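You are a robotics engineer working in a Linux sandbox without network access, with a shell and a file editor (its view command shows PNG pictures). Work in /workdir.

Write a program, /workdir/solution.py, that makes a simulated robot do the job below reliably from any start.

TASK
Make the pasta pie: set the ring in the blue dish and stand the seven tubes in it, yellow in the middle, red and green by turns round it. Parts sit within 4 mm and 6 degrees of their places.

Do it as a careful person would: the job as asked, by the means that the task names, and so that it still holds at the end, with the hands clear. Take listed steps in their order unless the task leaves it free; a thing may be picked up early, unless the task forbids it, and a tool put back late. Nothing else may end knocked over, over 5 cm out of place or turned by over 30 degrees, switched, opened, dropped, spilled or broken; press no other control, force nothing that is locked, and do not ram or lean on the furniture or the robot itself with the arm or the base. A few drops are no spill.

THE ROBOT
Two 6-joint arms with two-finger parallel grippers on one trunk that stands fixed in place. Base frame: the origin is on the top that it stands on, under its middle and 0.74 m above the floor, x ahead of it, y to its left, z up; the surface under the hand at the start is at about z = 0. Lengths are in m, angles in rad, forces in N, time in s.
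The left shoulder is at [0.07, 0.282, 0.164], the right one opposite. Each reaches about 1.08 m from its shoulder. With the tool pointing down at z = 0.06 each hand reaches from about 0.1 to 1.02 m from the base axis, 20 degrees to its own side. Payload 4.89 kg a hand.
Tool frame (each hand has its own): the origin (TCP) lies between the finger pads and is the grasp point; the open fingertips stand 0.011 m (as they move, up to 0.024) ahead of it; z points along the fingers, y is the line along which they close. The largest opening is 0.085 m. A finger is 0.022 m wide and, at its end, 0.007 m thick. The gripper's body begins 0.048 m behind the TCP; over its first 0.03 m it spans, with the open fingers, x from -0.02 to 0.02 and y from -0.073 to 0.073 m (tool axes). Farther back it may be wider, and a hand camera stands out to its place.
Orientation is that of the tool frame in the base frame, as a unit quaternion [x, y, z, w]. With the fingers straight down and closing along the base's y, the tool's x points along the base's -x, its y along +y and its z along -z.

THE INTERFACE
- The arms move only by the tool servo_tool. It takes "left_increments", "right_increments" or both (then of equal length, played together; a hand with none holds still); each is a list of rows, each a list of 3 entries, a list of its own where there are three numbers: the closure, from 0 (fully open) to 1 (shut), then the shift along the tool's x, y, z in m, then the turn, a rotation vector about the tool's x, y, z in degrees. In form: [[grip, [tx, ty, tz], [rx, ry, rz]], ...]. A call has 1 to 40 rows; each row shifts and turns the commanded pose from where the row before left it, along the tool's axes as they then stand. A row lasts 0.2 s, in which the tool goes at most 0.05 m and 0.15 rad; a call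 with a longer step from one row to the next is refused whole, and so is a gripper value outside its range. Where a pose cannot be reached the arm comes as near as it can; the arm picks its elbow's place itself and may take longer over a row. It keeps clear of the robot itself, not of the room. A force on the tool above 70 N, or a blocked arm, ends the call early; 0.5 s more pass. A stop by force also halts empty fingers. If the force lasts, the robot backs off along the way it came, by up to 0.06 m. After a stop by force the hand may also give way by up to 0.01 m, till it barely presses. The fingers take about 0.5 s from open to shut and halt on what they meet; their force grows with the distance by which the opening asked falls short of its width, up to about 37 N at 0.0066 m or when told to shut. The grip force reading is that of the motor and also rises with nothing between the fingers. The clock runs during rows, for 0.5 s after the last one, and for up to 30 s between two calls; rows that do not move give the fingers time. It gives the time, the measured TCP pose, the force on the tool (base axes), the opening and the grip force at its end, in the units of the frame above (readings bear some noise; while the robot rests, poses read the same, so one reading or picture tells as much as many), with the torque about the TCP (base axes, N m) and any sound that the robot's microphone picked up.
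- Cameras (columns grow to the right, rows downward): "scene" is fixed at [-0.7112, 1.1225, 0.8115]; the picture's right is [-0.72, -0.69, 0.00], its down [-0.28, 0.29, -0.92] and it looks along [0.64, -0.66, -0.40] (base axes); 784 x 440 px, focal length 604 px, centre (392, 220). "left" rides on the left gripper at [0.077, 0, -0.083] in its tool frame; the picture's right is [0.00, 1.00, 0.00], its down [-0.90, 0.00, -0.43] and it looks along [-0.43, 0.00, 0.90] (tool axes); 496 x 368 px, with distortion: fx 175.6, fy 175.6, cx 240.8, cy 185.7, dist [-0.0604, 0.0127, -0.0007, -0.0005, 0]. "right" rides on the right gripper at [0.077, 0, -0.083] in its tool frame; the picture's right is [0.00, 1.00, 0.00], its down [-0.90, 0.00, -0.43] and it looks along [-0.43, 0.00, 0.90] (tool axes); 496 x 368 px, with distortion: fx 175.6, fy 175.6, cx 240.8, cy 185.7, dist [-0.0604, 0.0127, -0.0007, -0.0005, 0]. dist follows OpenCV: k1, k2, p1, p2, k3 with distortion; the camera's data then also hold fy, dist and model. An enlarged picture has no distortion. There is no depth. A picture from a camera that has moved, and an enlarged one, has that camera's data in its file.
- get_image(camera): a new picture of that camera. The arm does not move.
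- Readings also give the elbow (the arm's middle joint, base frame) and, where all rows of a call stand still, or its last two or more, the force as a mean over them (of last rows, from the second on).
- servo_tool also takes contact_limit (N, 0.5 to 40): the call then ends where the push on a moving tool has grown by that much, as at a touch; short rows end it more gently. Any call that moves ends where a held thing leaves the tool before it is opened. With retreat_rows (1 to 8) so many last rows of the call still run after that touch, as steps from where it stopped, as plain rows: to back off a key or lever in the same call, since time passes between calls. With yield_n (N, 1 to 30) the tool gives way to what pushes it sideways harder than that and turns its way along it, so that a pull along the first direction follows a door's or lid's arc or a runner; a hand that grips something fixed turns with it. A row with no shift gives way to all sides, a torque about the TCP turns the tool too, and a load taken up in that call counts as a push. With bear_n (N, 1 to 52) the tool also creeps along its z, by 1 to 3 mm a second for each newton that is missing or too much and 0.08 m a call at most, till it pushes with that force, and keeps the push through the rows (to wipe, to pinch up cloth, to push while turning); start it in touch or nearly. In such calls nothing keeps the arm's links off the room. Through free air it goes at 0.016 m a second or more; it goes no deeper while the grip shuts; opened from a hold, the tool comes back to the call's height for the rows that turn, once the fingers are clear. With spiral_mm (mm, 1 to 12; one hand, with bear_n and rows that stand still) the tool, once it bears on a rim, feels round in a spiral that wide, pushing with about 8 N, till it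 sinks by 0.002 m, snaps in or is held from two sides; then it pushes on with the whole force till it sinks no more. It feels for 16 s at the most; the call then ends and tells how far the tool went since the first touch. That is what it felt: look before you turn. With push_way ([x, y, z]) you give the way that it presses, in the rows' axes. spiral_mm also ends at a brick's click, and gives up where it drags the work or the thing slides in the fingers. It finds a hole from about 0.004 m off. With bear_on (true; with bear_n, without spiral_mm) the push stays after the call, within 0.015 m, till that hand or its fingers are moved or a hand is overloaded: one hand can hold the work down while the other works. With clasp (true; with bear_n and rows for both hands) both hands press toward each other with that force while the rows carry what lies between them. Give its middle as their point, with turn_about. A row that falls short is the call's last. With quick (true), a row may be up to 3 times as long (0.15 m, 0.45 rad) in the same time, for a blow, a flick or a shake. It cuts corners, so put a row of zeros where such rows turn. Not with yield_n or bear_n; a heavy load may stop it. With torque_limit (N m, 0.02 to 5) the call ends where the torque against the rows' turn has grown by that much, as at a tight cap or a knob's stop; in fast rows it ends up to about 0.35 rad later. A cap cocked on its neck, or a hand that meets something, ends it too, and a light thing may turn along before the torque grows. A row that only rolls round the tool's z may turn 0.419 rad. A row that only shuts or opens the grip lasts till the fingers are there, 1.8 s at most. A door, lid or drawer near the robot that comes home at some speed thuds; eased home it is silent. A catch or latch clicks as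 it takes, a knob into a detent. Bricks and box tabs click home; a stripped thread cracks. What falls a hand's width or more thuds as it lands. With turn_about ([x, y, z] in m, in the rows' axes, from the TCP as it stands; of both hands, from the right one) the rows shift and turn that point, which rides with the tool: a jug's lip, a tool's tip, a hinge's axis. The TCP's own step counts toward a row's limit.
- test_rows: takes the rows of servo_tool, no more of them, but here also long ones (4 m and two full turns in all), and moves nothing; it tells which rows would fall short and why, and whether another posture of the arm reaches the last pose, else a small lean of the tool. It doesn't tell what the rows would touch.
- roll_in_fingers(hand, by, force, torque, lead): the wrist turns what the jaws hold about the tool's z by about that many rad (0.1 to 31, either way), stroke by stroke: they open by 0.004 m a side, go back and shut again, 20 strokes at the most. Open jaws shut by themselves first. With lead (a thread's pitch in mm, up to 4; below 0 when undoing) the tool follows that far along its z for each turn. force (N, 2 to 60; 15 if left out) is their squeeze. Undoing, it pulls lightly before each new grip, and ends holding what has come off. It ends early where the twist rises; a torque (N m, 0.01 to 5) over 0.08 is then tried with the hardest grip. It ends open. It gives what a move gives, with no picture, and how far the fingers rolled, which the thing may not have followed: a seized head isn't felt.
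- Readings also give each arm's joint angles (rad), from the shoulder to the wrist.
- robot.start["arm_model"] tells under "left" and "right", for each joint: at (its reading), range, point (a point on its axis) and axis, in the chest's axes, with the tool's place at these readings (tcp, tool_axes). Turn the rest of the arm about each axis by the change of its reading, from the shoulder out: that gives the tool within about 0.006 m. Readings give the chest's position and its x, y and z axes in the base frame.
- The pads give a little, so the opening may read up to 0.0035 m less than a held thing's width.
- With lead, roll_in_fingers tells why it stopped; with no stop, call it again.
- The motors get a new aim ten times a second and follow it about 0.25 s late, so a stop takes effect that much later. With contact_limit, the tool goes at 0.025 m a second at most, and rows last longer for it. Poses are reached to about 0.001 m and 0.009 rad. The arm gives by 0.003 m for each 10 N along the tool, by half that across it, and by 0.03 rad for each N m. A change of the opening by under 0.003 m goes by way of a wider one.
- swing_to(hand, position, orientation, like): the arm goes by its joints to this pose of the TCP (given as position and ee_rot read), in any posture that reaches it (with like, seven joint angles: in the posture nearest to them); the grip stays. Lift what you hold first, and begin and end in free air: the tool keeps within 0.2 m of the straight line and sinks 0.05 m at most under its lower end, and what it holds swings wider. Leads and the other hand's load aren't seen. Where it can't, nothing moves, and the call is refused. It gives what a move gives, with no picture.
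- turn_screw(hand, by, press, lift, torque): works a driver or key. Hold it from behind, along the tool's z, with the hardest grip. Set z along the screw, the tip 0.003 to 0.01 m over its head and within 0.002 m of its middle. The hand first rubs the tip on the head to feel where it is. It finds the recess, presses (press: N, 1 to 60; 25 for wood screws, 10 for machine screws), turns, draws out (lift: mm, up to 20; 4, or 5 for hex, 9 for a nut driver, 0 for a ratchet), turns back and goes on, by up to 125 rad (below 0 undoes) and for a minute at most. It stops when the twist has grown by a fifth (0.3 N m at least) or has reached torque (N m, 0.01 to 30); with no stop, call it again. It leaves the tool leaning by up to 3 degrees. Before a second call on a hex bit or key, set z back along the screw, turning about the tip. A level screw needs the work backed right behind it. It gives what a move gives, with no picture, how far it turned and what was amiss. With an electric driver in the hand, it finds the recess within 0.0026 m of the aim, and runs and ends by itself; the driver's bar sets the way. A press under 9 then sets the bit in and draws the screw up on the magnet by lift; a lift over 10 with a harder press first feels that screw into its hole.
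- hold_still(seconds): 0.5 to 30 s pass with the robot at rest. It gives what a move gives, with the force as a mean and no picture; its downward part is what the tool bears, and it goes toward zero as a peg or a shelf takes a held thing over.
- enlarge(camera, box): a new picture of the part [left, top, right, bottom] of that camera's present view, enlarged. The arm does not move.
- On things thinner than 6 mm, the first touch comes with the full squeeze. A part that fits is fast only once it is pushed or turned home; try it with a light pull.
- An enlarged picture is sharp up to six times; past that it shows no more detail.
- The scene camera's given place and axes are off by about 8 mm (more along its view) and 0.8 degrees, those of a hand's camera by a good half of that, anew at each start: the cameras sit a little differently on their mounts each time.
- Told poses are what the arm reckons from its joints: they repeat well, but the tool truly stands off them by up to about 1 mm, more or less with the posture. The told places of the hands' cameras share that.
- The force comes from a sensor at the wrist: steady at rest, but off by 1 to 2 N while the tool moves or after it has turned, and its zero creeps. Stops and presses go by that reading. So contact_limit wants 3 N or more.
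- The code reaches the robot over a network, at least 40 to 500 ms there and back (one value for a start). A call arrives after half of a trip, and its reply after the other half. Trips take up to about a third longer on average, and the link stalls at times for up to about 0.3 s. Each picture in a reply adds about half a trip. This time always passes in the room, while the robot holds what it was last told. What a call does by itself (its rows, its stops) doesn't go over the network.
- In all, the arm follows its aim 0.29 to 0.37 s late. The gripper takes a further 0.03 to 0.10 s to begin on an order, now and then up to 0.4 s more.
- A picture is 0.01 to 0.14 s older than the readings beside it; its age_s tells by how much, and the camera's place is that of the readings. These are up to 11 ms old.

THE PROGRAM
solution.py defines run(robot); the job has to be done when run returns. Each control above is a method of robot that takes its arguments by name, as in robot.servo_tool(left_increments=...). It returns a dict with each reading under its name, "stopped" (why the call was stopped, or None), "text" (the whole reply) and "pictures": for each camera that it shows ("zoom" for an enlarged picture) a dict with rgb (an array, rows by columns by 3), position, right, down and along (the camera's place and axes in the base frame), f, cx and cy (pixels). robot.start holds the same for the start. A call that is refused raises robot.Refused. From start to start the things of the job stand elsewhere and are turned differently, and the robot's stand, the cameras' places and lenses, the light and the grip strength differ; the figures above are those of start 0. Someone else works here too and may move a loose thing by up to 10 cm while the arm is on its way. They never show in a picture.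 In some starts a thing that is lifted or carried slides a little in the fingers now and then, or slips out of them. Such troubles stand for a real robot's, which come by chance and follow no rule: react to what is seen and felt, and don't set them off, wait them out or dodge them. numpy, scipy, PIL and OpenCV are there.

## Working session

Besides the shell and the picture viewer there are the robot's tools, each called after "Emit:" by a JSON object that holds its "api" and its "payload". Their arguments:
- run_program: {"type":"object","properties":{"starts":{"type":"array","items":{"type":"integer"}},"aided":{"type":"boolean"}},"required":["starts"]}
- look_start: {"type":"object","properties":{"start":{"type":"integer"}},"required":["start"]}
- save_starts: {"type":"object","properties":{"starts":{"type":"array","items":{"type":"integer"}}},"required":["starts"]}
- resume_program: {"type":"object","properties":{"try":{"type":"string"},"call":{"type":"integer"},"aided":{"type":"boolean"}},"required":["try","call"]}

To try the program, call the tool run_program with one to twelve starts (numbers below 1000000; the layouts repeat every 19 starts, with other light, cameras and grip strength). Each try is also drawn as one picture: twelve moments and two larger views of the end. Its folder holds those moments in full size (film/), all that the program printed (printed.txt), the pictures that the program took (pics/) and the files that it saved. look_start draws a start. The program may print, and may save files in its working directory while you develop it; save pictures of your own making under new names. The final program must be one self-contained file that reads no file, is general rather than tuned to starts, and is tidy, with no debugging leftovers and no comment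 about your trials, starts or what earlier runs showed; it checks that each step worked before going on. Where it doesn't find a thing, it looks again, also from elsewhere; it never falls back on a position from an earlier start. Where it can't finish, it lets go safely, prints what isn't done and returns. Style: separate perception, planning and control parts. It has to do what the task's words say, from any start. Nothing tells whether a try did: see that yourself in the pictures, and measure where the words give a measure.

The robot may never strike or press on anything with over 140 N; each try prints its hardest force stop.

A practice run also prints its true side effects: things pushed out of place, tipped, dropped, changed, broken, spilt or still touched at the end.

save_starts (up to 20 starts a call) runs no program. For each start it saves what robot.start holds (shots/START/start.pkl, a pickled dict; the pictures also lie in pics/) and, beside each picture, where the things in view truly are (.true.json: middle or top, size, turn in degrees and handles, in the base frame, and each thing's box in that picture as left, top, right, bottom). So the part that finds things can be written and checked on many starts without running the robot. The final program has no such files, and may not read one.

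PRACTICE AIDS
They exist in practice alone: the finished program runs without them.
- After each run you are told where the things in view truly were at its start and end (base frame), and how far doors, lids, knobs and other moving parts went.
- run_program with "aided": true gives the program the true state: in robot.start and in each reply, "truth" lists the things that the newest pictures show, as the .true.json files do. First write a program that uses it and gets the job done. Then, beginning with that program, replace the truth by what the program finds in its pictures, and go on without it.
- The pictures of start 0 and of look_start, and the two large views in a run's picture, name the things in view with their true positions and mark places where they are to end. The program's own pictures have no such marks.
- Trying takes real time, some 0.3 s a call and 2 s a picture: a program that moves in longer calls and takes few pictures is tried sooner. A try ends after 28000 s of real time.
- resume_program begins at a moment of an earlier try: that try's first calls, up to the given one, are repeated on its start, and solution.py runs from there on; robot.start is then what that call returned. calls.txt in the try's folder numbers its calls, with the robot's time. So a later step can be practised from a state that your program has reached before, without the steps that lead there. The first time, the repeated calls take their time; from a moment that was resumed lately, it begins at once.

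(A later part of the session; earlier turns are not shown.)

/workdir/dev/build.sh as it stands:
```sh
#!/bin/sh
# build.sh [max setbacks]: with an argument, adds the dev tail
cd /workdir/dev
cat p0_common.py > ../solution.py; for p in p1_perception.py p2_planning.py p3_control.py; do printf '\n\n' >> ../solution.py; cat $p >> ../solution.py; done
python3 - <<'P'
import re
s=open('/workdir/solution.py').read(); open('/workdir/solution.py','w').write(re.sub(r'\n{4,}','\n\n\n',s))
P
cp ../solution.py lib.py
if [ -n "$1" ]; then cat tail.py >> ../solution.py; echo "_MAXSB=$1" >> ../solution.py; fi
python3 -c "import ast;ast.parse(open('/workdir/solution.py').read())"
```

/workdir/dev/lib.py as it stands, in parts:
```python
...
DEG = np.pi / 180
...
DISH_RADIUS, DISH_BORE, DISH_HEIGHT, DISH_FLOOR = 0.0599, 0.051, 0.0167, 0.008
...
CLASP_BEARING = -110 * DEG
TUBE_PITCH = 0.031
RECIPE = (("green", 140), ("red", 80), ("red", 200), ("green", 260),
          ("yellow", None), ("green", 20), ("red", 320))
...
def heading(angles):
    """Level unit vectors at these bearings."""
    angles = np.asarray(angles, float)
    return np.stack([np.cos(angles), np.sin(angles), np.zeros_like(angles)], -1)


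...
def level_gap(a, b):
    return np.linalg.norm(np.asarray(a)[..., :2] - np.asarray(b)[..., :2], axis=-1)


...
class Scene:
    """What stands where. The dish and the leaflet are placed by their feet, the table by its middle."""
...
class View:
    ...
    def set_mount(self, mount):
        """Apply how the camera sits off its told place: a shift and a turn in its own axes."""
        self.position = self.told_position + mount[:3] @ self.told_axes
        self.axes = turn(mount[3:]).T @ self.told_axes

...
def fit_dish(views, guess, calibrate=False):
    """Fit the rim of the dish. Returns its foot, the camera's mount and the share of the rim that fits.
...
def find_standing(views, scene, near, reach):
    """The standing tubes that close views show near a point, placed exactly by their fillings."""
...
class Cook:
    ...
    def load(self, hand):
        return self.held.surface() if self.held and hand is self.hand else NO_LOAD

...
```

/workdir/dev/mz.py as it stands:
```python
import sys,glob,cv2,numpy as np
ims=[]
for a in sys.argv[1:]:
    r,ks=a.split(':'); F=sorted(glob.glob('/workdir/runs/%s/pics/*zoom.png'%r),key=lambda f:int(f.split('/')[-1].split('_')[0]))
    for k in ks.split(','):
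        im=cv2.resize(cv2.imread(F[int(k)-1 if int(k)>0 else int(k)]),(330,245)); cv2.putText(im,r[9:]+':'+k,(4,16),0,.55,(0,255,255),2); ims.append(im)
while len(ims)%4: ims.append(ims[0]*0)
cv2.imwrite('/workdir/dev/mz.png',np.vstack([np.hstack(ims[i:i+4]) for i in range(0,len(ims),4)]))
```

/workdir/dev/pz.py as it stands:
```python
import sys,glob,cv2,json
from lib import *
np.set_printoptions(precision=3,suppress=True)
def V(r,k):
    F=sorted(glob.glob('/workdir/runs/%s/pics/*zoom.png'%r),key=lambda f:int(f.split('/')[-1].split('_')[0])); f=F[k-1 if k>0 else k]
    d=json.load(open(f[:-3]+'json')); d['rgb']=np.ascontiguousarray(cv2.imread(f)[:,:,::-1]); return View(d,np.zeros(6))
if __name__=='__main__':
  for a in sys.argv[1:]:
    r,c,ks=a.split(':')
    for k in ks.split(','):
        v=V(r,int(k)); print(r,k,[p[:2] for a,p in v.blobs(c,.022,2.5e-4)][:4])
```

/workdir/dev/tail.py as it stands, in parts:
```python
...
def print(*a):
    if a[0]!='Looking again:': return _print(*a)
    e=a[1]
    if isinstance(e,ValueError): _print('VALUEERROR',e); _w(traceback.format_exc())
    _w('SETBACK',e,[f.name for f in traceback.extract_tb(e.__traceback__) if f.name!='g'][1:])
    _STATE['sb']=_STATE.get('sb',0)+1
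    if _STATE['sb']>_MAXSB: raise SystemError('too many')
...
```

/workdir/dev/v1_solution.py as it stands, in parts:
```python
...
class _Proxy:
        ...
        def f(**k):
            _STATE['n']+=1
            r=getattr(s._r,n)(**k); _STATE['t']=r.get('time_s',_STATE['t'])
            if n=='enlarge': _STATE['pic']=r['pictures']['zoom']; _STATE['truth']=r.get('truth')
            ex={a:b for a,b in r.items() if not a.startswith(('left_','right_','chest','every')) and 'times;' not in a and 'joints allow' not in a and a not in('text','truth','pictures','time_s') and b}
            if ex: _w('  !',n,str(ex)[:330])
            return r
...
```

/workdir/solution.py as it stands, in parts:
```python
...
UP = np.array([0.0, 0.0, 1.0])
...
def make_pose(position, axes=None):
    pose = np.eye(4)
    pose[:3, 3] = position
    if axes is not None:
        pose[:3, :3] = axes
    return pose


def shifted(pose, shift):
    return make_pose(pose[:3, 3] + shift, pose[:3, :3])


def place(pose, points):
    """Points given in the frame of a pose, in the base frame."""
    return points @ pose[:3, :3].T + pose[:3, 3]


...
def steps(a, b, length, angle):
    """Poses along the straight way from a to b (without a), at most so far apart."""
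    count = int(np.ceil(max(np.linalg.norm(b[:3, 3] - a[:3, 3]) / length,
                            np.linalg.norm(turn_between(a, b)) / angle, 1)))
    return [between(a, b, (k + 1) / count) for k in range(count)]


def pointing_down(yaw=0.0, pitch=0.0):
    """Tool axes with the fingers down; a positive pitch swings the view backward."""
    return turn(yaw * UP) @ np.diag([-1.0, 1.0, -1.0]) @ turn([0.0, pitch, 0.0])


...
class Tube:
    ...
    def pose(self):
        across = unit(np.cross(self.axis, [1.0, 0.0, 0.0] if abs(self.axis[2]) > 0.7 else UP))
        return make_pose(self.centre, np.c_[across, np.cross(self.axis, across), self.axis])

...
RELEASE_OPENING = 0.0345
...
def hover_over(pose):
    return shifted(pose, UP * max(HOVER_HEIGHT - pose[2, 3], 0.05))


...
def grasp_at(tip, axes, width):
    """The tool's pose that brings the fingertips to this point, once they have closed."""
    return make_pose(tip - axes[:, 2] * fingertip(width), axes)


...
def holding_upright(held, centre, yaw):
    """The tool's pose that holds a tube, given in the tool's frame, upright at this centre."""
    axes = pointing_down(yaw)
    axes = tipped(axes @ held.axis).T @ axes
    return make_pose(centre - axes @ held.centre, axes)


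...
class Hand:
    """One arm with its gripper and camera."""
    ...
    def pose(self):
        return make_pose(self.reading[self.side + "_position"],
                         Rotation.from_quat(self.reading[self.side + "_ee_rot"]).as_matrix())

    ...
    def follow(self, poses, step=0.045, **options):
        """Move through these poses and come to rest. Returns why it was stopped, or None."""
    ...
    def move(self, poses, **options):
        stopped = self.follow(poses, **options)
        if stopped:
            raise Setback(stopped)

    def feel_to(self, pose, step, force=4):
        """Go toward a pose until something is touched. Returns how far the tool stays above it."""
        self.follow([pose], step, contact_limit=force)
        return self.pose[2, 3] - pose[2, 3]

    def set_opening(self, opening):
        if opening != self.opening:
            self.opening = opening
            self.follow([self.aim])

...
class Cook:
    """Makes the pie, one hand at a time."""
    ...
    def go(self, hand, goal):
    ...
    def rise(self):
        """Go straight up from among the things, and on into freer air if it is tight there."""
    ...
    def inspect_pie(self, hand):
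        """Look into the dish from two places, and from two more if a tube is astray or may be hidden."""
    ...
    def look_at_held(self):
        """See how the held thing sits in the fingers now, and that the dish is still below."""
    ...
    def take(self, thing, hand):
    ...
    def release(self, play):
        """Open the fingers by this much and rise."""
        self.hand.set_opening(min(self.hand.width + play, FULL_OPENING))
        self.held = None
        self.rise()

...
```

Emit:
{"api": "run_program", "payload": {"starts": [312,313,314,315,316,317,318,319,320,321,322,323]}}

```text
start 312: the program ran to its end; ended at 808 s after 436 calls; force stops 0; side effects: none; picture: runs/031_start312/film.png
truly, at the start (base frame, m): baking ring middle [0.408, 0.368, 0.017], turned 123.0 degrees; filled pasta tube middle [0.491, -0.366, 0.015], turned 84.0 degrees; filled pasta tube middle [0.245, 0.187, 0.015], turned 174.0 degrees; filled pasta tube middle [0.338, 0.079, 0.034], turned 59.0 degrees; filled pasta tube middle [0.378, -0.311, 0.034], turned 40.0 degrees; filled pasta tube middle [0.228, 0.101, 0.034], turned 148.0 degrees; filled pasta tube middle [0.457, -0.285, 0.024], turned -103.0 degrees; filled pasta tube middle [0.281, -0.188, 0.024], turned -61.0 degrees; leaflet middle [0.628, -0.131, 0.133], turned -86.0 degrees; floured board middle [0.371, -0.309, 0.005], turned -90.0 degrees; iron pie dish middle [0.355, -0.089, 0.009], turned -90.0 degrees; floured board middle [0.279, 0.086, 0.005], turned -91.0 degrees
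truly, at the end (base frame, m): baking ring middle [0.354, -0.095, 0.025], turned -109.0 degrees; filled pasta tube middle [0.355, -0.089, 0.032], turned 129.0 degrees; filled pasta tube middle [0.328, -0.106, 0.032], turned -94.0 degrees; filled pasta tube middle [0.381, -0.072, 0.032], turned 50.0 degrees; filled pasta tube middle [0.354, -0.059, 0.032], turned 26.0 degrees; filled pasta tube middle [0.328, -0.076, 0.032], turned 118.0 degrees; filled pasta tube middle [0.383, -0.104, 0.032], turned -33.0 degrees; filled pasta tube middle [0.356, -0.119, 0.032], turned -23.0 degrees; floured board middle [0.371, -0.309, 0.005], turned -90.0 degrees; leaflet middle [0.628, -0.131, 0.133], turned -86.0 degrees; iron pie dish middle [0.355, -0.089, 0.009], turned -90.0 degrees; floured board middle [0.279, 0.086, 0.005], turned -91.0 degrees
Looking again: the fingers do not hold what they should
Looking again: the fingers do not hold what they should
The pasta pie is made.

start 313: the program ran to its end; ended at 670 s after 336 calls; force stops 0; side effects: none; picture: runs/031_start313/film.png
truly, at the start (base frame, m): baking ring middle [0.191, 0.171, 0.017], turned 5.0 degrees; filled pasta tube middle [0.368, 0.228, 0.015], turned -10.0 degrees; filled pasta tube middle [0.444, 0.126, 0.034], turned -153.0 degrees; filled pasta tube middle [0.298, -0.16, 0.034], turned 101.0 degrees; filled pasta tube middle [0.37, 0.123, 0.034], turned 91.0 degrees; filled pasta tube middle [0.318, -0.215, 0.034], turned -178.0 degrees; filled pasta tube middle [0.318, -0.313, 0.024], turned 24.0 degrees; leaflet middle [0.612, -0.036, 0.133], turned -93.0 degrees; floured board middle [0.377, 0.116, 0.005], turned -94.0 degrees
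truly, at the end (base frame, m): baking ring middle [0.353, -0.044, 0.025], turned -111.0 degrees; filled pasta tube middle [0.355, -0.039, 0.032], turned -98.0 degrees; filled pasta tube middle [0.327, -0.054, 0.032], turned -34.0 degrees; filled pasta tube middle [0.328, -0.023, 0.032], turned -159.0 degrees; filled pasta tube middle [0.381, -0.055, 0.032], turned 110.0 degrees; filled pasta tube middle [0.381, -0.025, 0.032], turned 86.0 degrees; filled pasta tube middle [0.355, -0.008, 0.032], turned 157.0 degrees; filled pasta tube middle [0.354, -0.07, 0.032], turned 55.0 degrees; floured board middle [0.296, -0.203, 0.005], turned -86.0 degrees; floured board middle [0.377, 0.116, 0.005], turned -94.0 degrees; leaflet middle [0.612, -0.036, 0.133], turned -93.0 degrees; iron pie dish middle [0.355, -0.039, 0.009], turned -90.0 degrees
The pasta pie is made.

start 314: the program ran to its end; ended at 679 s after 348 calls; force stops 0; side effects: none; picture: runs/031_start314/film.png
truly, at the start (base frame, m): baking ring middle [0.344, 0.398, 0.017], turned 100.0 degrees; filled pasta tube middle [0.453, -0.183, 0.024], turned 110.0 degrees; filled pasta tube middle [0.337, 0.236, 0.034], turned -4.0 degrees; filled pasta tube middle [0.469, 0.1, 0.015], turned 13.0 degrees; filled pasta tube middle [0.336, -0.135, 0.034], turned 136.0 degrees; filled pasta tube middle [0.19, 0.05, 0.024], turned 48.0 degrees; filled pasta tube middle [0.44, -0.124, 0.015], turned 90.0 degrees; filled pasta tube middle [0.235, -0.298, 0.024], turned 94.0 degrees; leaflet middle [0.636, 0.039, 0.133], turned -90.0 degrees; floured board middle [0.388, 0.184, 0.005], turned -78.0 degrees; floured board middle [0.334, -0.157, 0.005], turned -89.0 degrees; iron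 pie dish middle [0.355, 0.011, 0.009], turned -90.0 degrees
truly, at the end (base frame, m): baking ring middle [0.352, 0.006, 0.025], turned -112.0 degrees; filled pasta tube middle [0.353, 0.013, 0.032], turned 114.0 degrees; filled pasta tube middle [0.355, 0.043, 0.032], turned -29.0 degrees; filled pasta tube middle [0.354, -0.019, 0.032], turned -108.0 degrees; filled pasta tube middle [0.38, -0.004, 0.032], turned 101.0 degrees; filled pasta tube middle [0.383, 0.026, 0.032], turned 61.0 degrees; filled pasta tube middle [0.327, -0.003, 0.032], turned 129.0 degrees; filled pasta tube middle [0.327, 0.027, 0.032], turned 163.0 degrees; floured board middle [0.388, 0.184, 0.005], turned -78.0 degrees; floured board middle [0.334, -0.157, 0.005], turned -89.0 degrees; leaflet middle [0.636, 0.039, 0.133], turned -90.0 degrees
The pasta pie is made.

start 315: the program ran to its end; ended at 599 s after 400 calls; force stops 0; side effects: none; picture: runs/031_start315/film.png
truly, at the start (base frame, m): baking ring middle [0.243, 0.279, 0.017], turned 137.0 degrees; filled pasta tube middle [0.407, -0.255, 0.024], turned -144.0 degrees; filled pasta tube middle [0.126, 0.121, 0.024], turned 121.0 degrees; filled pasta tube middle [0.409, 0.076, 0.024], turned -28.0 degrees; filled pasta tube middle [0.152, -0.162, 0.024], turned 19.0 degrees; filled pasta tube middle [0.19, -0.039, 0.024], turned -60.0 degrees; filled pasta tube middle [0.327, -0.248, 0.034], turned -77.0 degrees; filled pasta tube middle [0.283, -0.389, 0.024], turned -2.0 degrees; leaflet middle [0.583, -0.033, 0.133], turned -96.0 degrees; floured board middle [0.305, 0.086, 0.005], turned -90.0 degrees; floured board middle [0.306, -0.291, 0.005], turned -87.0 degrees
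truly, at the end (base frame, m): baking ring middle [0.303, -0.094, 0.025], turned -110.0 degrees; filled pasta tube middle [0.304, -0.09, 0.032], turned -116.0 degrees; filled pasta tube middle [0.332, -0.105, 0.032], turned 116.0 degrees; filled pasta tube middle [0.331, -0.074, 0.032], turned -44.0 degrees; filled pasta tube middle [0.305, -0.057, 0.032], turned 58.0 degrees; filled pasta tube middle [0.277, -0.074, 0.032], turned 10.0 degrees; filled pasta tube middle [0.278, -0.104, 0.032], turned -63.0 degrees; filled pasta tube middle [0.304, -0.12, 0.032], turned 27.0 degrees; floured board middle [0.306, -0.291, 0.005], turned -87.0 degrees; leaflet middle [0.583, -0.033, 0.133], turned -96.0 degrees; iron pie dish middle [0.305, -0.089, 0.009], turned -90.0 degrees; floured board middle [0.305, 0.086, 0.005], turned -90.0 degrees
The pasta pie is made.

start 316: the program ran to its end; ended at 725 s after 453 calls; force stops 0; side effects: none; picture: runs/031_start316/film.png
truly, at the start (base frame, m): baking ring middle [0.214, 0.329, 0.017], turned -177.0 degrees; filled pasta tube middle [0.303, -0.373, 0.024], turned -171.0 degrees; filled pasta tube middle [0.155, 0.18, 0.034], turned -103.0 degrees; filled pasta tube middle [0.312, 0.081, 0.024], turned -171.0 degrees; filled pasta tube middle [0.08, -0.123, 0.015], turned -109.0 degrees; filled pasta tube middle [0.156, 0.12, 0.034], turned 70.0 degrees; filled pasta tube middle [0.277, -0.14, 0.024], turned -122.0 degrees; filled pasta tube middle [0.137, -0.27, 0.034], turned 161.0 degrees; leaflet middle [0.518, 0.025, 0.133], turned -86.0 degrees; iron pie dish middle [0.255, -0.039, 0.009], turned -90.0 degrees
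truly, at the end (base frame, m): baking ring middle [0.253, -0.045, 0.025], turned -109.0 degrees; filled pasta tube middle [0.255, -0.039, 0.032], turned -115.0 degrees; filled pasta tube middle [0.255, -0.008, 0.032], turned 143.0 degrees; filled pasta tube middle [0.281, -0.023, 0.032], turned 169.0 degrees; filled pasta tube middle [0.229, -0.055, 0.032], turned -161.0 degrees; filled pasta tube middle [0.227, -0.024, 0.032], turned 60.0 degrees; filled pasta tube middle [0.282, -0.055, 0.032], turned -131.0 degrees; filled pasta tube middle [0.255, -0.069, 0.032], turned 89.0 degrees; leaflet middle [0.518, 0.025, 0.133], turned -86.0 degrees
Looking again: the fingers do not hold what they should
Looking again: the thing is not where it was
The pasta pie is made.

start 317: the program ran to its end; ended at 1105 s after 523 calls; force stops 0; side effects: none; picture: runs/031_start317/film.png
truly, at the start (base frame, m): baking ring middle [0.486, 0.413, 0.017], turned 135.0 degrees; filled pasta tube middle [0.23, -0.249, 0.015], turned -179.0 degrees; filled pasta tube middle [0.278, 0.238, 0.034], turned -50.0 degrees; filled pasta tube middle [0.436, 0.209, 0.024], turned 137.0 degrees; filled pasta tube middle [0.353, -0.091, 0.024], turned -144.0 degrees; filled pasta tube middle [0.243, 0.084, 0.015], turned 138.0 degrees; filled pasta tube middle [0.247, -0.111, 0.034], turned -82.0 degrees; filled pasta tube middle [0.189, -0.254, 0.015], turned -177.0 degrees; leaflet middle [0.587, 0.102, 0.133], turned -90.0 degrees; iron pie dish middle [0.355, 0.011, 0.009], turned -90.0 degrees; floured board middle [0.297, 0.206, 0.005], turned -59.0 degrees; floured board middle [0.217, -0.147, 0.005], turned -82.0 degrees
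truly, at the end (base frame, m): baking ring middle [0.354, 0.005, 0.025], turned -109.0 degrees; filled pasta tube middle [0.355, 0.012, 0.032], turned -119.0 degrees; filled pasta tube middle [0.331, -0.006, 0.032], turned -74.0 degrees; filled pasta tube middle [0.382, 0.028, 0.032], turned 112.0 degrees; filled pasta tube middle [0.384, -0.004, 0.032], turned -169.0 degrees; filled pasta tube middle [0.328, 0.026, 0.032], turned -12.0 degrees; filled pasta tube middle [0.355, 0.044, 0.032], turned -62.0 degrees; filled pasta tube middle [0.359, -0.021, 0.032], turned -174.0 degrees; leaflet middle [0.587, 0.102, 0.133], turned -90.0 degrees; floured board middle [0.298, 0.206, 0.005], turned -59.0 degrees; floured board middle [0.217, -0.147, 0.005], turned -82.0 degrees
Looking again: the fingers do not hold what they should
Looking again: the fingers do not hold what they should
Looking again: stopped in row 11 (left hand): the held thing left the tool; the commanded pose is now the measured one
The pasta pie is made.

start 318: the program ran to its end; ended at 729 s after 457 calls; force stops 0; side effects: none; picture: runs/031_start318/film.png
truly, at the start (base frame, m): baking ring middle [0.255, 0.43, 0.017], turned -149.0 degrees; filled pasta tube middle [0.305, -0.202, 0.034], turned -86.0 degrees; filled pasta tube middle [0.014, 0.236, 0.024], turned 46.0 degrees; filled pasta tube middle [0.257, 0.164, 0.034], turned -135.0 degrees; filled pasta tube middle [0.253, -0.132, 0.034], turned -144.0 degrees; filled pasta tube middle [0.218, 0.231, 0.034], turned 35.0 degrees; filled pasta tube middle [0.326, -0.144, 0.034], turned -161.0 degrees; filled pasta tube middle [0.062, -0.07, 0.024], turned 66.0 degrees; leaflet middle [0.498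, 0.034, 0.133], turned -102.0 degrees; iron pie dish middle [0.255, 0.011, 0.009], turned -90.0 degrees; floured board middle [0.268, -0.172, 0.005], turned -86.0 degrees; floured board middle [0.228, 0.18, 0.005], turned -90.0 degrees
truly, at the end (base frame, m): baking ring middle [0.253, 0.006, 0.025], turned -110.0 degrees; filled pasta tube middle [0.255, 0.011, 0.032], turned -52.0 degrees; filled pasta tube middle [0.228, -0.004, 0.032], turned 62.0 degrees; filled pasta tube middle [0.282, 0.026, 0.032], turned -142.0 degrees; filled pasta tube middle [0.255, 0.044, 0.032], turned -121.0 degrees; filled pasta tube middle [0.229, 0.027, 0.032], turned 26.0 degrees; filled pasta tube middle [0.282, -0.005, 0.032], turned -121.0 degrees; filled pasta tube middle [0.255, -0.019, 0.032], turned 51.0 degrees; leaflet middle [0.498, 0.034, 0.133], turned -102.0 degrees; floured board middle [0.268, -0.172, 0.005], turned -86.0 degrees; floured board middle [0.228, 0.18, 0.005], turned -90.0 degrees
Looking again: stopped in row 7 (left hand): the held thing left the tool; the commanded pose is now the measured one
Looking again: the fingers do not hold what they should
The pasta pie is made.

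start 319: the program ran to its end; ended at 586 s after 367 calls; force stops 0; side effects: none; picture: runs/031_start319/film.png
truly, at the start (base frame, m): baking ring middle [0.268, 0.293, 0.017], turned -133.0 degrees; filled pasta tube middle [0.559, -0.304, 0.024], turned 170.0 degrees; filled pasta tube middle [0.238, 0.134, 0.034], turned -105.0 degrees; filled pasta tube middle [0.438, 0.028, 0.024], turned -44.0 degrees; filled pasta tube middle [0.325, -0.264, 0.034], turned 151.0 degrees; filled pasta tube middle [0.242, -0.104, 0.024], turned 176.0 degrees; filled pasta tube middle [0.405, -0.347, 0.024], turned -98.0 degrees; filled pasta tube middle [0.454, -0.269, 0.024], turned -143.0 degrees; leaflet middle [0.61, 0.018, 0.133], turned -80.0 degrees; floured board middle [0.308, -0.234, 0.005], turned -94.0 degrees; floured board middle [0.314, 0.095, 0.005], turned -82.0 degrees; iron pie dish middle [0.355, -0.089, 0.009], turned -90.0 degrees
truly, at the end (base frame, m): baking ring middle [0.353, -0.094, 0.025], turned -111.0 degrees; filled pasta tube middle [0.355, -0.088, 0.032], turned -162.0 degrees; filled pasta tube middle [0.383, -0.106, 0.032], turned -95.0 degrees; filled pasta tube middle [0.383, -0.073, 0.032], turned -54.0 degrees; filled pasta tube middle [0.328, -0.105, 0.032], turned 164.0 degrees; filled pasta tube middle [0.355, -0.119, 0.032], turned -174.0 degrees; filled pasta tube middle [0.354, -0.058, 0.032], turned -91.0 degrees; filled pasta tube middle [0.328, -0.074, 0.032], turned -115.0 degrees; floured board middle [0.308, -0.234, 0.005], turned -94.0 degrees; iron pie dish middle [0.355, -0.089, 0.009], turned -90.0 degrees; floured board middle [0.314, 0.095, 0.005], turned -82.0 degrees; leaflet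 middle [0.61, 0.018, 0.133], turned -80.0 degrees
Looking again: the fingers do not hold what they should
The pasta pie is made.

start 320: the program ran to its end; ended at 734 s after 388 calls; force stops 0; side effects: none; picture: runs/031_start320/film.png
truly, at the start (base frame, m): baking ring middle [0.425, 0.347, 0.017], turned -171.0 degrees; filled pasta tube middle [0.458, -0.323, 0.015], turned 98.0 degrees; filled pasta tube middle [0.189, 0.178, 0.024], turned 76.0 degrees; filled pasta tube middle [0.404, 0.071, 0.015], turned 9.0 degrees; filled pasta tube middle [0.305, -0.187, 0.034], turned 63.0 degrees; filled pasta tube middle [0.113, -0.027, 0.024], turned 141.0 degrees; filled pasta tube middle [0.43, -0.176, 0.015], turned 100.0 degrees; filled pasta tube middle [0.152, -0.13, 0.024], turned 13.0 degrees; leaflet middle [0.569, -0.03, 0.133], turned -91.0 degrees; floured board middle [0.34, -0.238, 0.005], turned -74.0 degrees; floured board middle [0.346, 0.162, 0.005], turned -80.0 degrees
truly, at the end (base frame, m): baking ring middle [0.303, -0.044, 0.025], turned -110.0 degrees; filled pasta tube middle [0.305, -0.039, 0.032], turned 33.0 degrees; filled pasta tube middle [0.305, -0.008, 0.032], turned 6.0 degrees; filled pasta tube middle [0.304, -0.069, 0.032], turned -11.0 degrees; filled pasta tube middle [0.332, -0.055, 0.032], turned 53.0 degrees; filled pasta tube middle [0.278, -0.022, 0.032], turned 31.0 degrees; filled pasta tube middle [0.278, -0.053, 0.032], turned 34.0 degrees; filled pasta tube middle [0.331, -0.023, 0.032], turned 34.0 degrees; floured board middle [0.34, -0.238, 0.005], turned -74.0 degrees; floured board middle [0.346, 0.162, 0.005], turned -80.0 degrees; leaflet middle [0.569, -0.03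, 0.133], turned -91.0 degrees
The pasta pie is made.

start 321: the program ran to its end; ended at 538 s after 337 calls; force stops 0; side effects: none; picture: runs/031_start321/film.png
truly, at the start (base frame, m): baking ring middle [0.289, 0.282, 0.017], turned -106.0 degrees; filled pasta tube middle [0.491, -0.344, 0.024], turned -173.0 degrees; filled pasta tube middle [0.364, 0.109, 0.034], turned -92.0 degrees; filled pasta tube middle [0.455, -0.123, 0.024], turned -30.0 degrees; filled pasta tube middle [0.344, -0.203, 0.034], turned 76.0 degrees; filled pasta tube middle [0.394, 0.056, 0.034], turned -128.0 degrees; filled pasta tube middle [0.459, -0.22, 0.024], turned -67.0 degrees; filled pasta tube middle [0.179, -0.232, 0.024], turned 167.0 degrees; leaflet middle [0.609, -0.061, 0.133], turned -86.0 degrees; floured board middle [0.397, 0.076, 0.005], turned -92.0 degrees; floured board middle [0.355, -0.264, 0.005], turned -90.0 degrees
truly, at the end (base frame, m): baking ring middle [0.353, -0.095, 0.025], turned -109.0 degrees; filled pasta tube middle [0.356, -0.089, 0.032], turned -126.0 degrees; filled pasta tube middle [0.383, -0.104, 0.032], turned -132.0 degrees; filled pasta tube middle [0.327, -0.075, 0.032], turned 24.0 degrees; filled pasta tube middle [0.354, -0.059, 0.032], turned 97.0 degrees; filled pasta tube middle [0.381, -0.072, 0.032], turned -138.0 degrees; filled pasta tube middle [0.331, -0.104, 0.032], turned -50.0 degrees; filled pasta tube middle [0.357, -0.121, 0.032], turned -178.0 degrees; floured board middle [0.355, -0.264, 0.005], turned -90.0 degrees; leaflet middle [0.609, -0.061, 0.133], turned -86.0 degrees; iron pie dish middle [0.355, -0.089, 0.009], turned -90.0 degrees; floured board middle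 [0.397, 0.076, 0.005], turned -92.0 degrees
The pasta pie is made.

start 322: the program ran to its end; ended at 667 s after 338 calls; force stops 0; side effects: none; picture: runs/031_start322/film.png
truly, at the start (base frame, m): baking ring middle [0.261, 0.346, 0.017], turned -45.0 degrees; filled pasta tube middle [0.478, -0.201, 0.015], turned -92.0 degrees; filled pasta tube middle [0.235, 0.092, 0.024], turned -32.0 degrees; filled pasta tube middle [0.428, 0.102, 0.034], turned -94.0 degrees; filled pasta tube middle [0.333, -0.16, 0.034], turned -94.0 degrees; filled pasta tube middle [0.351, 0.081, 0.034], turned -67.0 degrees; filled pasta tube middle [0.403, -0.165, 0.034], turned -94.0 degrees; filled pasta tube middle [0.227, -0.202, 0.024], turned 44.0 degrees; leaflet middle [0.604, -0.06, 0.133], turned -88.0 degrees; floured board middle [0.365, -0.194, 0.005], turned -94.0 degrees; floured board middle [0.395, 0.136, 0.005], turned -94.0 degrees; iron pie dish middle [0.355, -0.039, 0.009], turned -90.0 degrees
truly, at the end (base frame, m): baking ring middle [0.353, -0.045, 0.025], turned -109.0 degrees; filled pasta tube middle [0.354, -0.039, 0.032], turned -149.0 degrees; filled pasta tube middle [0.329, -0.056, 0.032], turned -53.0 degrees; filled pasta tube middle [0.38, -0.024, 0.032], turned -104.0 degrees; filled pasta tube middle [0.381, -0.054, 0.032], turned -104.0 degrees; filled pasta tube middle [0.326, -0.025, 0.032], turned -27.0 degrees; filled pasta tube middle [0.354, -0.008, 0.032], turned -88.0 degrees; filled pasta tube middle [0.355, -0.07, 0.032], turned -16.0 degrees; floured board middle [0.365, -0.194, 0.005], turned -94.0 degrees; floured board middle [0.395, 0.136, 0.005], turned -94.0 degrees; leaflet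 middle [0.604, -0.06, 0.133], turned -88.0 degrees; iron pie dish middle [0.355, -0.039, 0.009], turned -90.0 degrees
The pasta pie is made.

start 323: the program ran to its end; ended at 667 s after 390 calls; force stops 0; side effects: none; picture: runs/031_start323/film.png
truly, at the start (base frame, m): baking ring middle [0.314, 0.337, 0.017], turned -62.0 degrees; filled pasta tube middle [0.432, -0.274, 0.034], turned 38.0 degrees; filled pasta tube middle [0.426, 0.208, 0.024], turned -54.0 degrees; filled pasta tube middle [0.436, 0.087, 0.024], turned 171.0 degrees; filled pasta tube middle [0.265, -0.26, 0.024], turned -78.0 degrees; filled pasta tube middle [0.297, 0.064, 0.034], turned -177.0 degrees; filled pasta tube middle [0.409, -0.206, 0.034], turned 39.0 degrees; filled pasta tube middle [0.289, -0.362, 0.024], turned 166.0 degrees; leaflet middle [0.64, -0.119, 0.133], turned -87.0 degrees; floured board middle [0.413, -0.237, 0.005], turned -84.0 degrees; iron pie dish middle [0.355, -0.089, 0.009], turned -90.0 degrees; floured board middle [0.315, 0.076, 0.005], turned -88.0 degrees
truly, at the end (base frame, m): baking ring middle [0.353, -0.094, 0.025], turned -110.0 degrees; filled pasta tube middle [0.355, -0.088, 0.032], turned -140.0 degrees; filled pasta tube middle [0.382, -0.104, 0.032], turned -109.0 degrees; filled pasta tube middle [0.381, -0.072, 0.032], turned 155.0 degrees; filled pasta tube middle [0.329, -0.102, 0.032], turned -67.0 degrees; filled pasta tube middle [0.327, -0.072, 0.032], turned -121.0 degrees; filled pasta tube middle [0.355, -0.057, 0.032], turned 44.0 degrees; filled pasta tube middle [0.354, -0.12, 0.032], turned -109.0 degrees; floured board middle [0.413, -0.237, 0.005], turned -84.0 degrees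; leaflet middle [0.64, -0.119, 0.133], turned -87.0 degrees; iron pie dish middle [0.355, -0.089, 0.009], turned -90.0 degrees; floured board middle [0.315, 0.076, 0.005], turned -88.0 degrees
Looking again: the fingers do not hold what they should
The pasta pie is made.
```

```bash
cd /workdir/dev; cp ../solution.py v4_solution.py; cat > pie_seq.py <<'P'
# measured offsets of the tubes after each step, from an unaided run's pictures
from pz import *
import lib
np.set_printoptions(precision=1,suppress=True,linewidth=200)
def seq(r,d):
    F=sorted(glob.glob('/workdir/runs/%s/pics/*zoom.png'%r),key=lambda f:int(f.split('/')[-1].split('_')[0]))
    J=[json.load(open(f[:-3]+'json')) for f in F]
    k0=next(k for k,j in enumerate(J,1) if j['f']>330)
    mr=fit_dish([V(r,k) for k in range(k0,k0+6)],d,True)[1]; ml=fit_dish([V(r,k) for k in range(k0+6,k0+12)],d,True)[1]
    at=lambda j,y:np.linalg.norm(np.array(j['position'])-d-[-.077,y,.228])<.012
    for k in range(k0+12,len(F)):
        if at(J[k-1],.03) and at(J[k],-.03):
            best=None
            for m in (mr,ml):
                W=[V(r,k),V(r,k+1)]
                for v in W: v.set_mount(m)
                dd,_,s=fit_dish(W,d); q=s-200*level_gap(dd,d)
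                if best is None or q>best[0]: best=q,W,dd,'R' if m is mr else 'L'
            _,W,dd,h=best; sc=Scene(dish=dd); T=find_standing(W,sc,dd,DISH_RADIUS); o=[]
            for c,b in RECIPE:
                p=dd+(0 if b is None else TUBE_PITCH*heading(CLASP_BEARING+b*DEG))
                t=[t for t in T if level_gap(t.centre,p)<.015]
                o.append('%s%5.1f,%4.1f'%(t[0].colour[0],*((t[0].centre-p)[:2]*1000)) if t else ' '*11)
            print('%3d'%k,h,' | '.join(o))
for a in sys.argv[1:]:
    r,x,y=a.split(':'); print(r); seq(r,np.array([float(x),float(y),0]))
P
python3 pie_seq.py 031_start317:.355:.011 031_start321:.355:-.089 031_start323:.355:-.089 031_start314:.355:.011 031_start322:.355:-.039
```

```text
031_start317
 21 L             |             |             |             |             |             |            
 35 L             |             |             |             |             |             |            
 41 L g  0.6, 1.1 |             |             |             |             |             |            
 47 L g  0.5, 1.1 | r  2.0, 0.1 |             |             |             |             |            
 53 L g  0.6, 1.2 | r  2.2, 0.1 | r  0.1, 1.9 |             |             |             |            
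 57 L g  0.5, 1.2 | r  2.0, 0.2 | r  0.0, 1.9 |             |             |             |            
 71 L g  0.6, 1.2 | r  2.2, 0.1 | r  0.1, 1.9 |             |             |             |            
 89 L g  0.6, 1.1 | r  2.1, 0.1 | r  0.1, 1.9 | g -0.4,-0.2 |             |             |            
 99 L g  0.6, 1.1 | r  2.1, 0.1 | r  0.1, 1.9 | g -0.4,-0.2 | y  0.1, 0.8 |             |            
103 L g  0.6, 1.1 | r  2.1, 0.1 | r  0.1, 1.8 | g -0.4,-0.3 | y  0.1, 0.8 |             |            
121 L g  0.5, 1.0 | r  2.0, 0.1 | r  0.1, 1.8 | g -0.4,-0.3 | y  0.1, 0.8 | g  0.6,-0.1 |            
127 L g  0.5, 1.1 | r  2.1, 0.2 | r  0.1, 1.8 | g -0.4,-0.2 | y  0.5, 1.0 | g  4.1,-1.4 | r  3.2,-1.4
031_start321
 21 L             |             |             |             |             |             |            
 35 L             |             |             |             |             |             |            
 41 L g -0.9, 0.8 |             |             |             |             |             |            
 47 L g -0.9, 0.8 | r  1.3, 0.6 |             |             |             |             |            
 53 L g -0.8, 0.8 | r  1.4, 0.6 | r -0.8,-1.2 |             |             |             |            
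 59 L g -0.8, 0.8 | r  1.3, 0.7 | r -0.9,-1.1 | g -1.1,-1.1 |             |             |            
 61 R g -0.8, 0.8 | r  1.3, 0.6 | r -0.8,-1.2 | g -1.1,-1.1 |             |             |            
 67 R g -0.8, 0.8 | r  1.3, 0.6 | r -0.9,-1.2 | g -1.1,-1.1 | y  0.2,-0.5 |             |            
 69 L g -0.8, 0.8 | r  1.3, 0.6 | r -0.9,-1.2 | g -1.1,-1.1 | y  0.3,-0.4 |             |            
 75 L g -0.7, 0.8 | r  1.4, 0.6 | r -0.8,-1.2 | g -1.0,-1.1 | y  0.4,-0.5 | g  0.2,-0.7 |            
 77 R g -0.9, 0.8 | r  1.2, 0.6 | r -0.9,-1.2 | g -1.1,-1.1 | y  0.2,-0.5 | g  0.1,-0.6 |            
 83 R g -0.0, 1.3 | r  1.3, 0.6 | r -0.9,-1.1 | g -1.1,-1.1 | y  1.3,-0.0 | g  1.8,-1.5 | r  2.5, 0.1
031_start323
 21 L             |             |             |             |             |             |            
 35 L             |             |             |             |             |             |            
 41 L g -0.4, 1.2 |             |             |             |             |             |            
 47 L g -0.4, 1.2 | r  0.2, 0.8 |             |             |             |             |            
 53 L g -0.3, 1.2 | r  0.3, 0.8 | r  0.0, 1.4 |             |             |             |            
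 59 L g -0.4, 1.2 | r  0.2, 0.8 | r -0.0, 1.4 | g -1.0, 0.7 |             |             |            
 61 R g -0.5, 1.2 | r  0.2, 0.9 | r -0.2, 1.3 | g -1.1, 0.6 |             |             |            
 65 R g -0.5, 1.2 | r  0.2, 0.9 | r -0.1, 1.4 | g -1.1, 0.6 |             |             |            
 83 R g -0.5, 1.2 | r  0.1, 0.9 | r -0.2, 1.3 | g -1.2, 0.6 | y  0.0, 0.3 |             |            
 89 R g -0.5, 1.2 | r  0.2, 0.9 | r -0.1, 1.3 | g -1.1, 0.6 | y -0.1, 0.6 | g -1.0, 0.3 |            
 91 L g -0.5, 1.2 | r  0.1, 0.8 | r -0.1, 1.4 | g -1.1, 0.7 | y -0.2, 0.7 | g -1.1, 0.4 |            
 97 L g -0.4, 1.2 | r  0.2, 0.8 | r -0.0, 1.4 | g -1.0, 1.9 | y  0.6, 1.1 | g -0.9, 0.3 | r  0.9, 2.8
031_start314
 21 L             |             |             |             |             |             |            
 35 L             |             |             |             |             |             |            
 41 L g  1.3,-0.9 |             |             |             |             |             |            
 47 L g  1.3,-0.9 | r -2.1, 0.1 |             |             |             |             |            
 53 L g  1.3,-0.8 | r -2.1, 0.2 | r  0.2, 0.8 |             |             |             |            
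 59 L g  1.3,-0.8 | r -2.1, 0.2 | r  0.2, 0.8 | g -0.2, 0.0 |             |             |            
 65 L g  1.3,-0.9 | r -2.1, 0.1 | r  0.1, 1.2 | g -0.7, 0.3 | y -1.3, 1.5 |             |            
 73 L g  1.2,-0.9 | r -1.8, 0.2 | r  0.0, 1.1 | g -0.8, 0.2 | y -1.4, 1.5 | g -1.0, 0.6 |            
 81 L g  1.3,-0.9 | r -1.8, 0.2 | r  0.0, 1.2 | g -0.8, 0.3 | y -1.4, 1.5 | g -1.0, 0.6 | r -1.4, 1.3
031_start322
 21 L             |             |             |             |             |             |            
 35 L             |             |             |             |             |             |            
 41 L g -1.7,-0.4 |             |             |             |             |             |            
 47 L g -1.7,-0.2 | r -0.3, 0.4 |             |             |             |             |            
 53 L g -1.7,-0.3 | r -0.4, 0.5 | r -1.2,-0.6 |             |             |             |            
 59 L g -1.7,-0.3 | r -0.3, 0.4 | r -1.1,-0.6 | g -1.8,-0.9 |             |             |            
 67 L g -1.7,-0.3 | r -0.3, 0.5 | r -1.1,-0.2 | g -1.8,-0.9 | y -1.2, 0.4 |             |            
 73 L g -1.7,-0.2 | r -0.3, 0.5 | r -1.1,-0.1 | g -1.8,-0.9 | y -1.2, 0.5 | g  0.2, 0.2 |            
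 75 R g -1.7,-0.3 | r -0.3, 0.4 | r -1.1,-0.2 | g -1.8,-1.1 | y -1.2, 0.3 | g  0.3, 0.1 |            
 81 R g -1.6,-0.3 | r -0.3, 0.4 | r -1.1,-0.2 | g -1.7,-1.0 | y -1.1, 0.4 | g  0.3, 0.1 | r  0.7,-1.3
```

```bash
cd /workdir/dev; tail -24 ../runs/031_start317/calls.txt | tr '\n' ';'; echo; tail -22 ../runs/031_start321/calls.txt | tr '\n' ';'; echo; tail -22 ../runs/031_start323/calls.txt | tr '\n' ';'; python3 mz.py 031_start317:-4,-3,-2 031_start321:-4,-3,-2 031_start323:-4,-2
```

```text
500 1046.4 s enlarge;501 1048.3 s servo_tool;502 1051.2 s servo_tool;503 1053.2 s servo_tool;504 1055.9 s servo_tool;505 1059.0 s servo_tool;506 1060.7 s servo_tool;507 1062.6 s servo_tool;508 1063.1 s test_rows;509 1066.0 s servo_tool;510 1066.4 s enlarge;511 1067.1 s test_rows;512 1068.7 s servo_tool;513 1069.2 s enlarge;514 1070.3 s test_rows;515 1075.2 s servo_tool;516 1075.7 s enlarge;517 1076.4 s test_rows;518 1084.4 s servo_tool;519 1084.8 s enlarge;520 1095.3 s test_rows;521 1101.4 s servo_tool;522 1101.9 s test_rows;523 1105.0 s servo_tool;
316 508.2 s servo_tool;317 508.6 s test_rows;318 511.0 s servo_tool;319 511.2 s enlarge;320 511.5 s enlarge;321 513.0 s servo_tool;322 515.8 s servo_tool;323 517.6 s servo_tool;324 520.1 s servo_tool;325 522.7 s servo_tool;326 524.1 s servo_tool;327 525.7 s servo_tool;328 525.9 s test_rows;329 528.6 s servo_tool;330 528.8 s enlarge;331 529.1 s test_rows;332 530.5 s servo_tool;333 530.7 s enlarge;334 531.4 s test_rows;335 534.6 s servo_tool;336 534.8 s test_rows;337 538.0 s servo_tool;
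369 634.5 s servo_tool;370 634.7 s enlarge;371 635.1 s enlarge;372 636.8 s servo_tool;373 639.6 s servo_tool;374 641.5 s servo_tool;375 643.9 s servo_tool;376 646.8 s servo_tool;377 648.1 s servo_tool;378 649.8 s servo_tool;379 650.0 s test_rows;380 652.7 s servo_tool;381 653.0 s test_rows;382 656.1 s servo_tool;383 656.3 s enlarge;384 656.6 s test_rows;385 658.1 s servo_tool;386 658.4 s enlarge;387 659.4 s test_rows;388 663.7 s servo_tool;389 663.9 s test_rows;390 666.8 s servo_tool;
```

View /workdir/dev/mz.png

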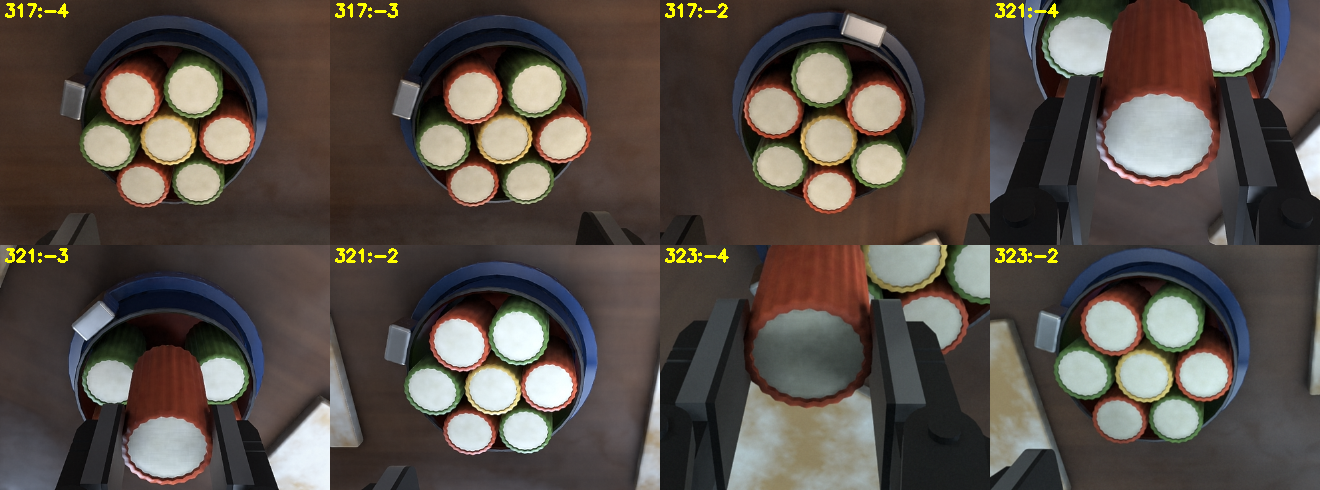

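```bash
cd /workdir/dev; ./build.sh; cat > exp_tail.py <<'P'

def _hand(robot,near):
    rd=robot.hold_still(seconds=.5)
    side=min(('left','right'),key=lambda s:level_gap(rd[s+'_position'],near))
    h=Hand.__new__(Hand); h.robot,h.side,h.reading,h.mount=robot,side,rd,np.zeros(6)
    h.lens=robot.get_image(camera=side)['pictures'][side]; h.aim=h.pose; h.opening=.022
    h.camera=np.linalg.inv(h.pose)@make_pose(h.lens["position"], np.c_[h.lens["right"], h.lens["down"], h.lens["along"]])
    return h
def _show(h,tag):
    r=h.robot.get_image(camera=h.side); T=[t for t in r['truth'] if 'tube' in t['name']]
    print(tag,np.round(h.pose[:3,3]*1000,1),np.round(h.pose[:2,1],2),np.round(h.pose[:2,2]/DEG,1),round(h.width*1000,1),h.reading[h.side+'_contact_force'],' '.join('%d,%d,%d/%d'%(*np.round(np.array(t['centre'])*1000),t['tilt']) for t in T if level_gap(t['centre'],h.pose[:3,3])<.04))
def run(robot):
    h=_hand(robot,[.33,-.04]); _show(h,'held')
    h.set_opening(RELEASE_OPENING); _show(h,'open')
    h.follow(steps(h.aim, shifted(h.aim, UP * 0.016), 0.008, 1) + [hover_over(h.aim)]); _show(h,'up')
P
cat exp_tail.py >> ../solution.py
```

```text
(no output)
```

Emit:
{"api": "resume_program", "payload": {"try": "031_start317", "call": 505, "aided": true}}

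```text
start 317: the program ran to its end; ended at 1067 s after 7 calls; force stops 0; side effects: none; picture: runs/032_start317/film.png
truly, at the start (base frame, m): baking ring middle [0.486, 0.413, 0.017], turned 135.0 degrees; filled pasta tube middle [0.23, -0.249, 0.015], turned -179.0 degrees; filled pasta tube middle [0.278, 0.238, 0.034], turned -50.0 degrees; filled pasta tube middle [0.436, 0.209, 0.024], turned 137.0 degrees; filled pasta tube middle [0.353, -0.091, 0.024], turned -144.0 degrees; filled pasta tube middle [0.243, 0.084, 0.015], turned 138.0 degrees; filled pasta tube middle [0.247, -0.111, 0.034], turned -82.0 degrees; filled pasta tube middle [0.189, -0.254, 0.015], turned -177.0 degrees; leaflet middle [0.587, 0.102, 0.133], turned -90.0 degrees; iron pie dish middle [0.355, 0.011, 0.009], turned -90.0 degrees; floured board middle [0.297, 0.206, 0.005], turned -59.0 degrees; floured board middle [0.217, -0.147, 0.005], turned -82.0 degrees
truly, at the end (base frame, m): baking ring middle [0.354, 0.005, 0.025], turned -109.0 degrees; filled pasta tube middle [0.355, 0.012, 0.032], turned -119.0 degrees; filled pasta tube middle [0.331, -0.005, 0.032], turned -75.0 degrees; filled pasta tube middle [0.382, 0.028, 0.032], turned 112.0 degrees; filled pasta tube middle [0.384, -0.004, 0.032], turned -169.0 degrees; filled pasta tube middle [0.328, 0.026, 0.032], turned -12.0 degrees; filled pasta tube middle [0.355, 0.044, 0.032], turned -62.0 degrees; filled pasta tube middle [0.357, -0.02, 0.032], turned -172.0 degrees; iron pie dish middle [0.355, 0.011, 0.009], turned -90.0 degrees; floured board middle [0.217, -0.147, 0.005], turned -82.0 degrees; floured board middle [0.298, 0.206, 0.005], turned -59.0 degrees; leaflet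 middle [0.587, 0.102, 0.133], turned -90.0 degrees
held [329.3  -3.5  80.9] [0.64 0.77] [-0.  -0.1] 29.7 [0.2, -0.1, -0.4] 355,12,32/0 328,-4,44/0 328,26,32/180 355,-20,32/0
open [329.3  -3.5  80.9] [0.64 0.77] [-0.  -0.1] 34.3 [0.3, -0.3, -0.1] 355,12,32/0 331,-5,32/0 328,26,32/180 357,-20,32/0
up [329.1  -3.3 134.5] [0.64 0.77] [-0.  -0.1] 34.3 [0.5, 0.1, -0.6] 355,12,32/0 331,-5,32/0 328,26,32/180 357,-20,32/0
```

Emit:
{"api": "resume_program", "payload": {"try": "031_start321", "call": 325, "aided": true}}

```text
start 321: the program ran to its end; ended at 528 s after 7 calls; force stops 0; side effects: none; picture: runs/033_start321/film.png
truly, at the start (base frame, m): baking ring middle [0.289, 0.282, 0.017], turned -106.0 degrees; filled pasta tube middle [0.491, -0.344, 0.024], turned -173.0 degrees; filled pasta tube middle [0.364, 0.109, 0.034], turned -92.0 degrees; filled pasta tube middle [0.455, -0.123, 0.024], turned -30.0 degrees; filled pasta tube middle [0.344, -0.203, 0.034], turned 76.0 degrees; filled pasta tube middle [0.394, 0.056, 0.034], turned -128.0 degrees; filled pasta tube middle [0.459, -0.22, 0.024], turned -67.0 degrees; filled pasta tube middle [0.179, -0.232, 0.024], turned 167.0 degrees; leaflet middle [0.609, -0.061, 0.133], turned -86.0 degrees; floured board middle [0.397, 0.076, 0.005], turned -92.0 degrees; floured board middle [0.355, -0.264, 0.005], turned -90.0 degrees
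truly, at the end (base frame, m): baking ring middle [0.353, -0.095, 0.025], turned -109.0 degrees; filled pasta tube middle [0.355, -0.089, 0.032], turned -127.0 degrees; filled pasta tube middle [0.383, -0.104, 0.032], turned -132.0 degrees; filled pasta tube middle [0.327, -0.075, 0.032], turned 24.0 degrees; filled pasta tube middle [0.354, -0.059, 0.032], turned 96.0 degrees; filled pasta tube middle [0.381, -0.073, 0.032], turned -138.0 degrees; filled pasta tube middle [0.328, -0.105, 0.032], turned -49.0 degrees; filled pasta tube middle [0.355, -0.121, 0.032], turned -178.0 degrees; iron pie dish middle [0.355, -0.089, 0.009], turned -90.0 degrees; floured board middle [0.355, -0.264, 0.005], turned -90.0 degrees; floured board middle [0.397, 0.076, 0.005], turned -92.0 degrees; leaflet middle [0.609, -0.061, 0.133], turned -86.0 degrees
held [ 327.8 -105.5   81.4] [-0.5   0.86] [0.2 0.2] 29.6 [0.1, 0.5, -0.4] 355,-89,32/0 327,-75,32/0 328,-105,45/0 355,-121,32/0
open [ 327.8 -105.5   81.3] [-0.5   0.86] [0.2 0.2] 34.4 [0.5, 0.3, -0.3] 355,-89,32/0 327,-75,32/0 328,-105,32/0 355,-121,32/0
up [ 327.3 -105.4  134.4] [-0.5   0.86] [ 0.  -0.1] 34.4 [0.8, -0.3, -0.6] 355,-89,32/0 327,-75,32/0 328,-105,32/0 355,-121,32/0
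```

```bash
cd /workdir/dev; ./build.sh; cat > exp_tail.py <<'P'

_add=Cook.add_tube
def _exp(self):
    sc=self.scene
    if not sc.in_dish: return _add(self)
    np.set_printoptions(precision=1,suppress=True); F=open('exp.txt','w'); h=self.hand; rng=np.random.default_rng(1)
    def w(*a): print(*a,file=F,flush=True)
    mid=np.r_[sc.dish[:2],.032]
    def drop(height,play):
        self.take(sc.in_dish[0],h); yaw=rng.uniform(-1,1)
        self.go(h,hover_over(holding_upright(self.held,mid,yaw))); self.look_at_held()
        p=shifted(holding_upright(self.held,mid,yaw),UP*height); h.move([shifted(p,UP*.02)]); h.feel_to(p,.002,5)
        at=place(h.pose,self.held.centre); ax=h.pose[:3,:3]; self.release(play); self.inspect_pie(h)
        w('drop',height,play,((sc.in_dish[0].centre-at)@ax)[:2]*1000,sc.in_dish[0].upright)
    def nudge(d,back,force):
        t=sc.in_dish[0]; a=rng.uniform(-1,1); u=heading(a)*(1 if (mid-t.centre)@heading(a)>0 else -1)
        h.opening=0.0; p=grasp_at(t.top-u*back,pointing_down(a),0.0); self.go(h,hover_over(p)); h.move([shifted(p,UP*.005)])
        s=h.feel_to(shifted(p,UP*-.003),.0004,force); f0=h.reading[h.side+'_contact_force']; p0=h.pose[:3,3]
        h.follow([shifted(h.aim,u*d)],.0005); f1=h.reading[h.side+'_contact_force']; p1=h.pose[:3,3]
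        self.rise(); self.inspect_pie(h); m=sc.in_dish[0].centre-t.centre
        w('nudge',d,back,force,'short %.1f tool %.1f moved %.1f across %.1f'%(s*1000,(p1-p0)@u*1000,m@u*1000,np.cross(u,m)[2]*1000),f0,f1)
    drop(0,.005)
    for d,back in ((.002,0),(.002,.006),(.004,0),(.004,.006),(.003,.014),(.0015,.006)): nudge(d,back,3)
    for height,play in ((.0125,.005),(.0125,.02),(.007,.005)):
        for _ in range(6): drop(height,play)
    raise SystemExit
Cook.add_tube=_exp
_run=run
def run(robot):
    with suppress(SystemExit): _run(robot)
P
cat exp_tail.py >> ../solution.py
```

```text
(no output)
```

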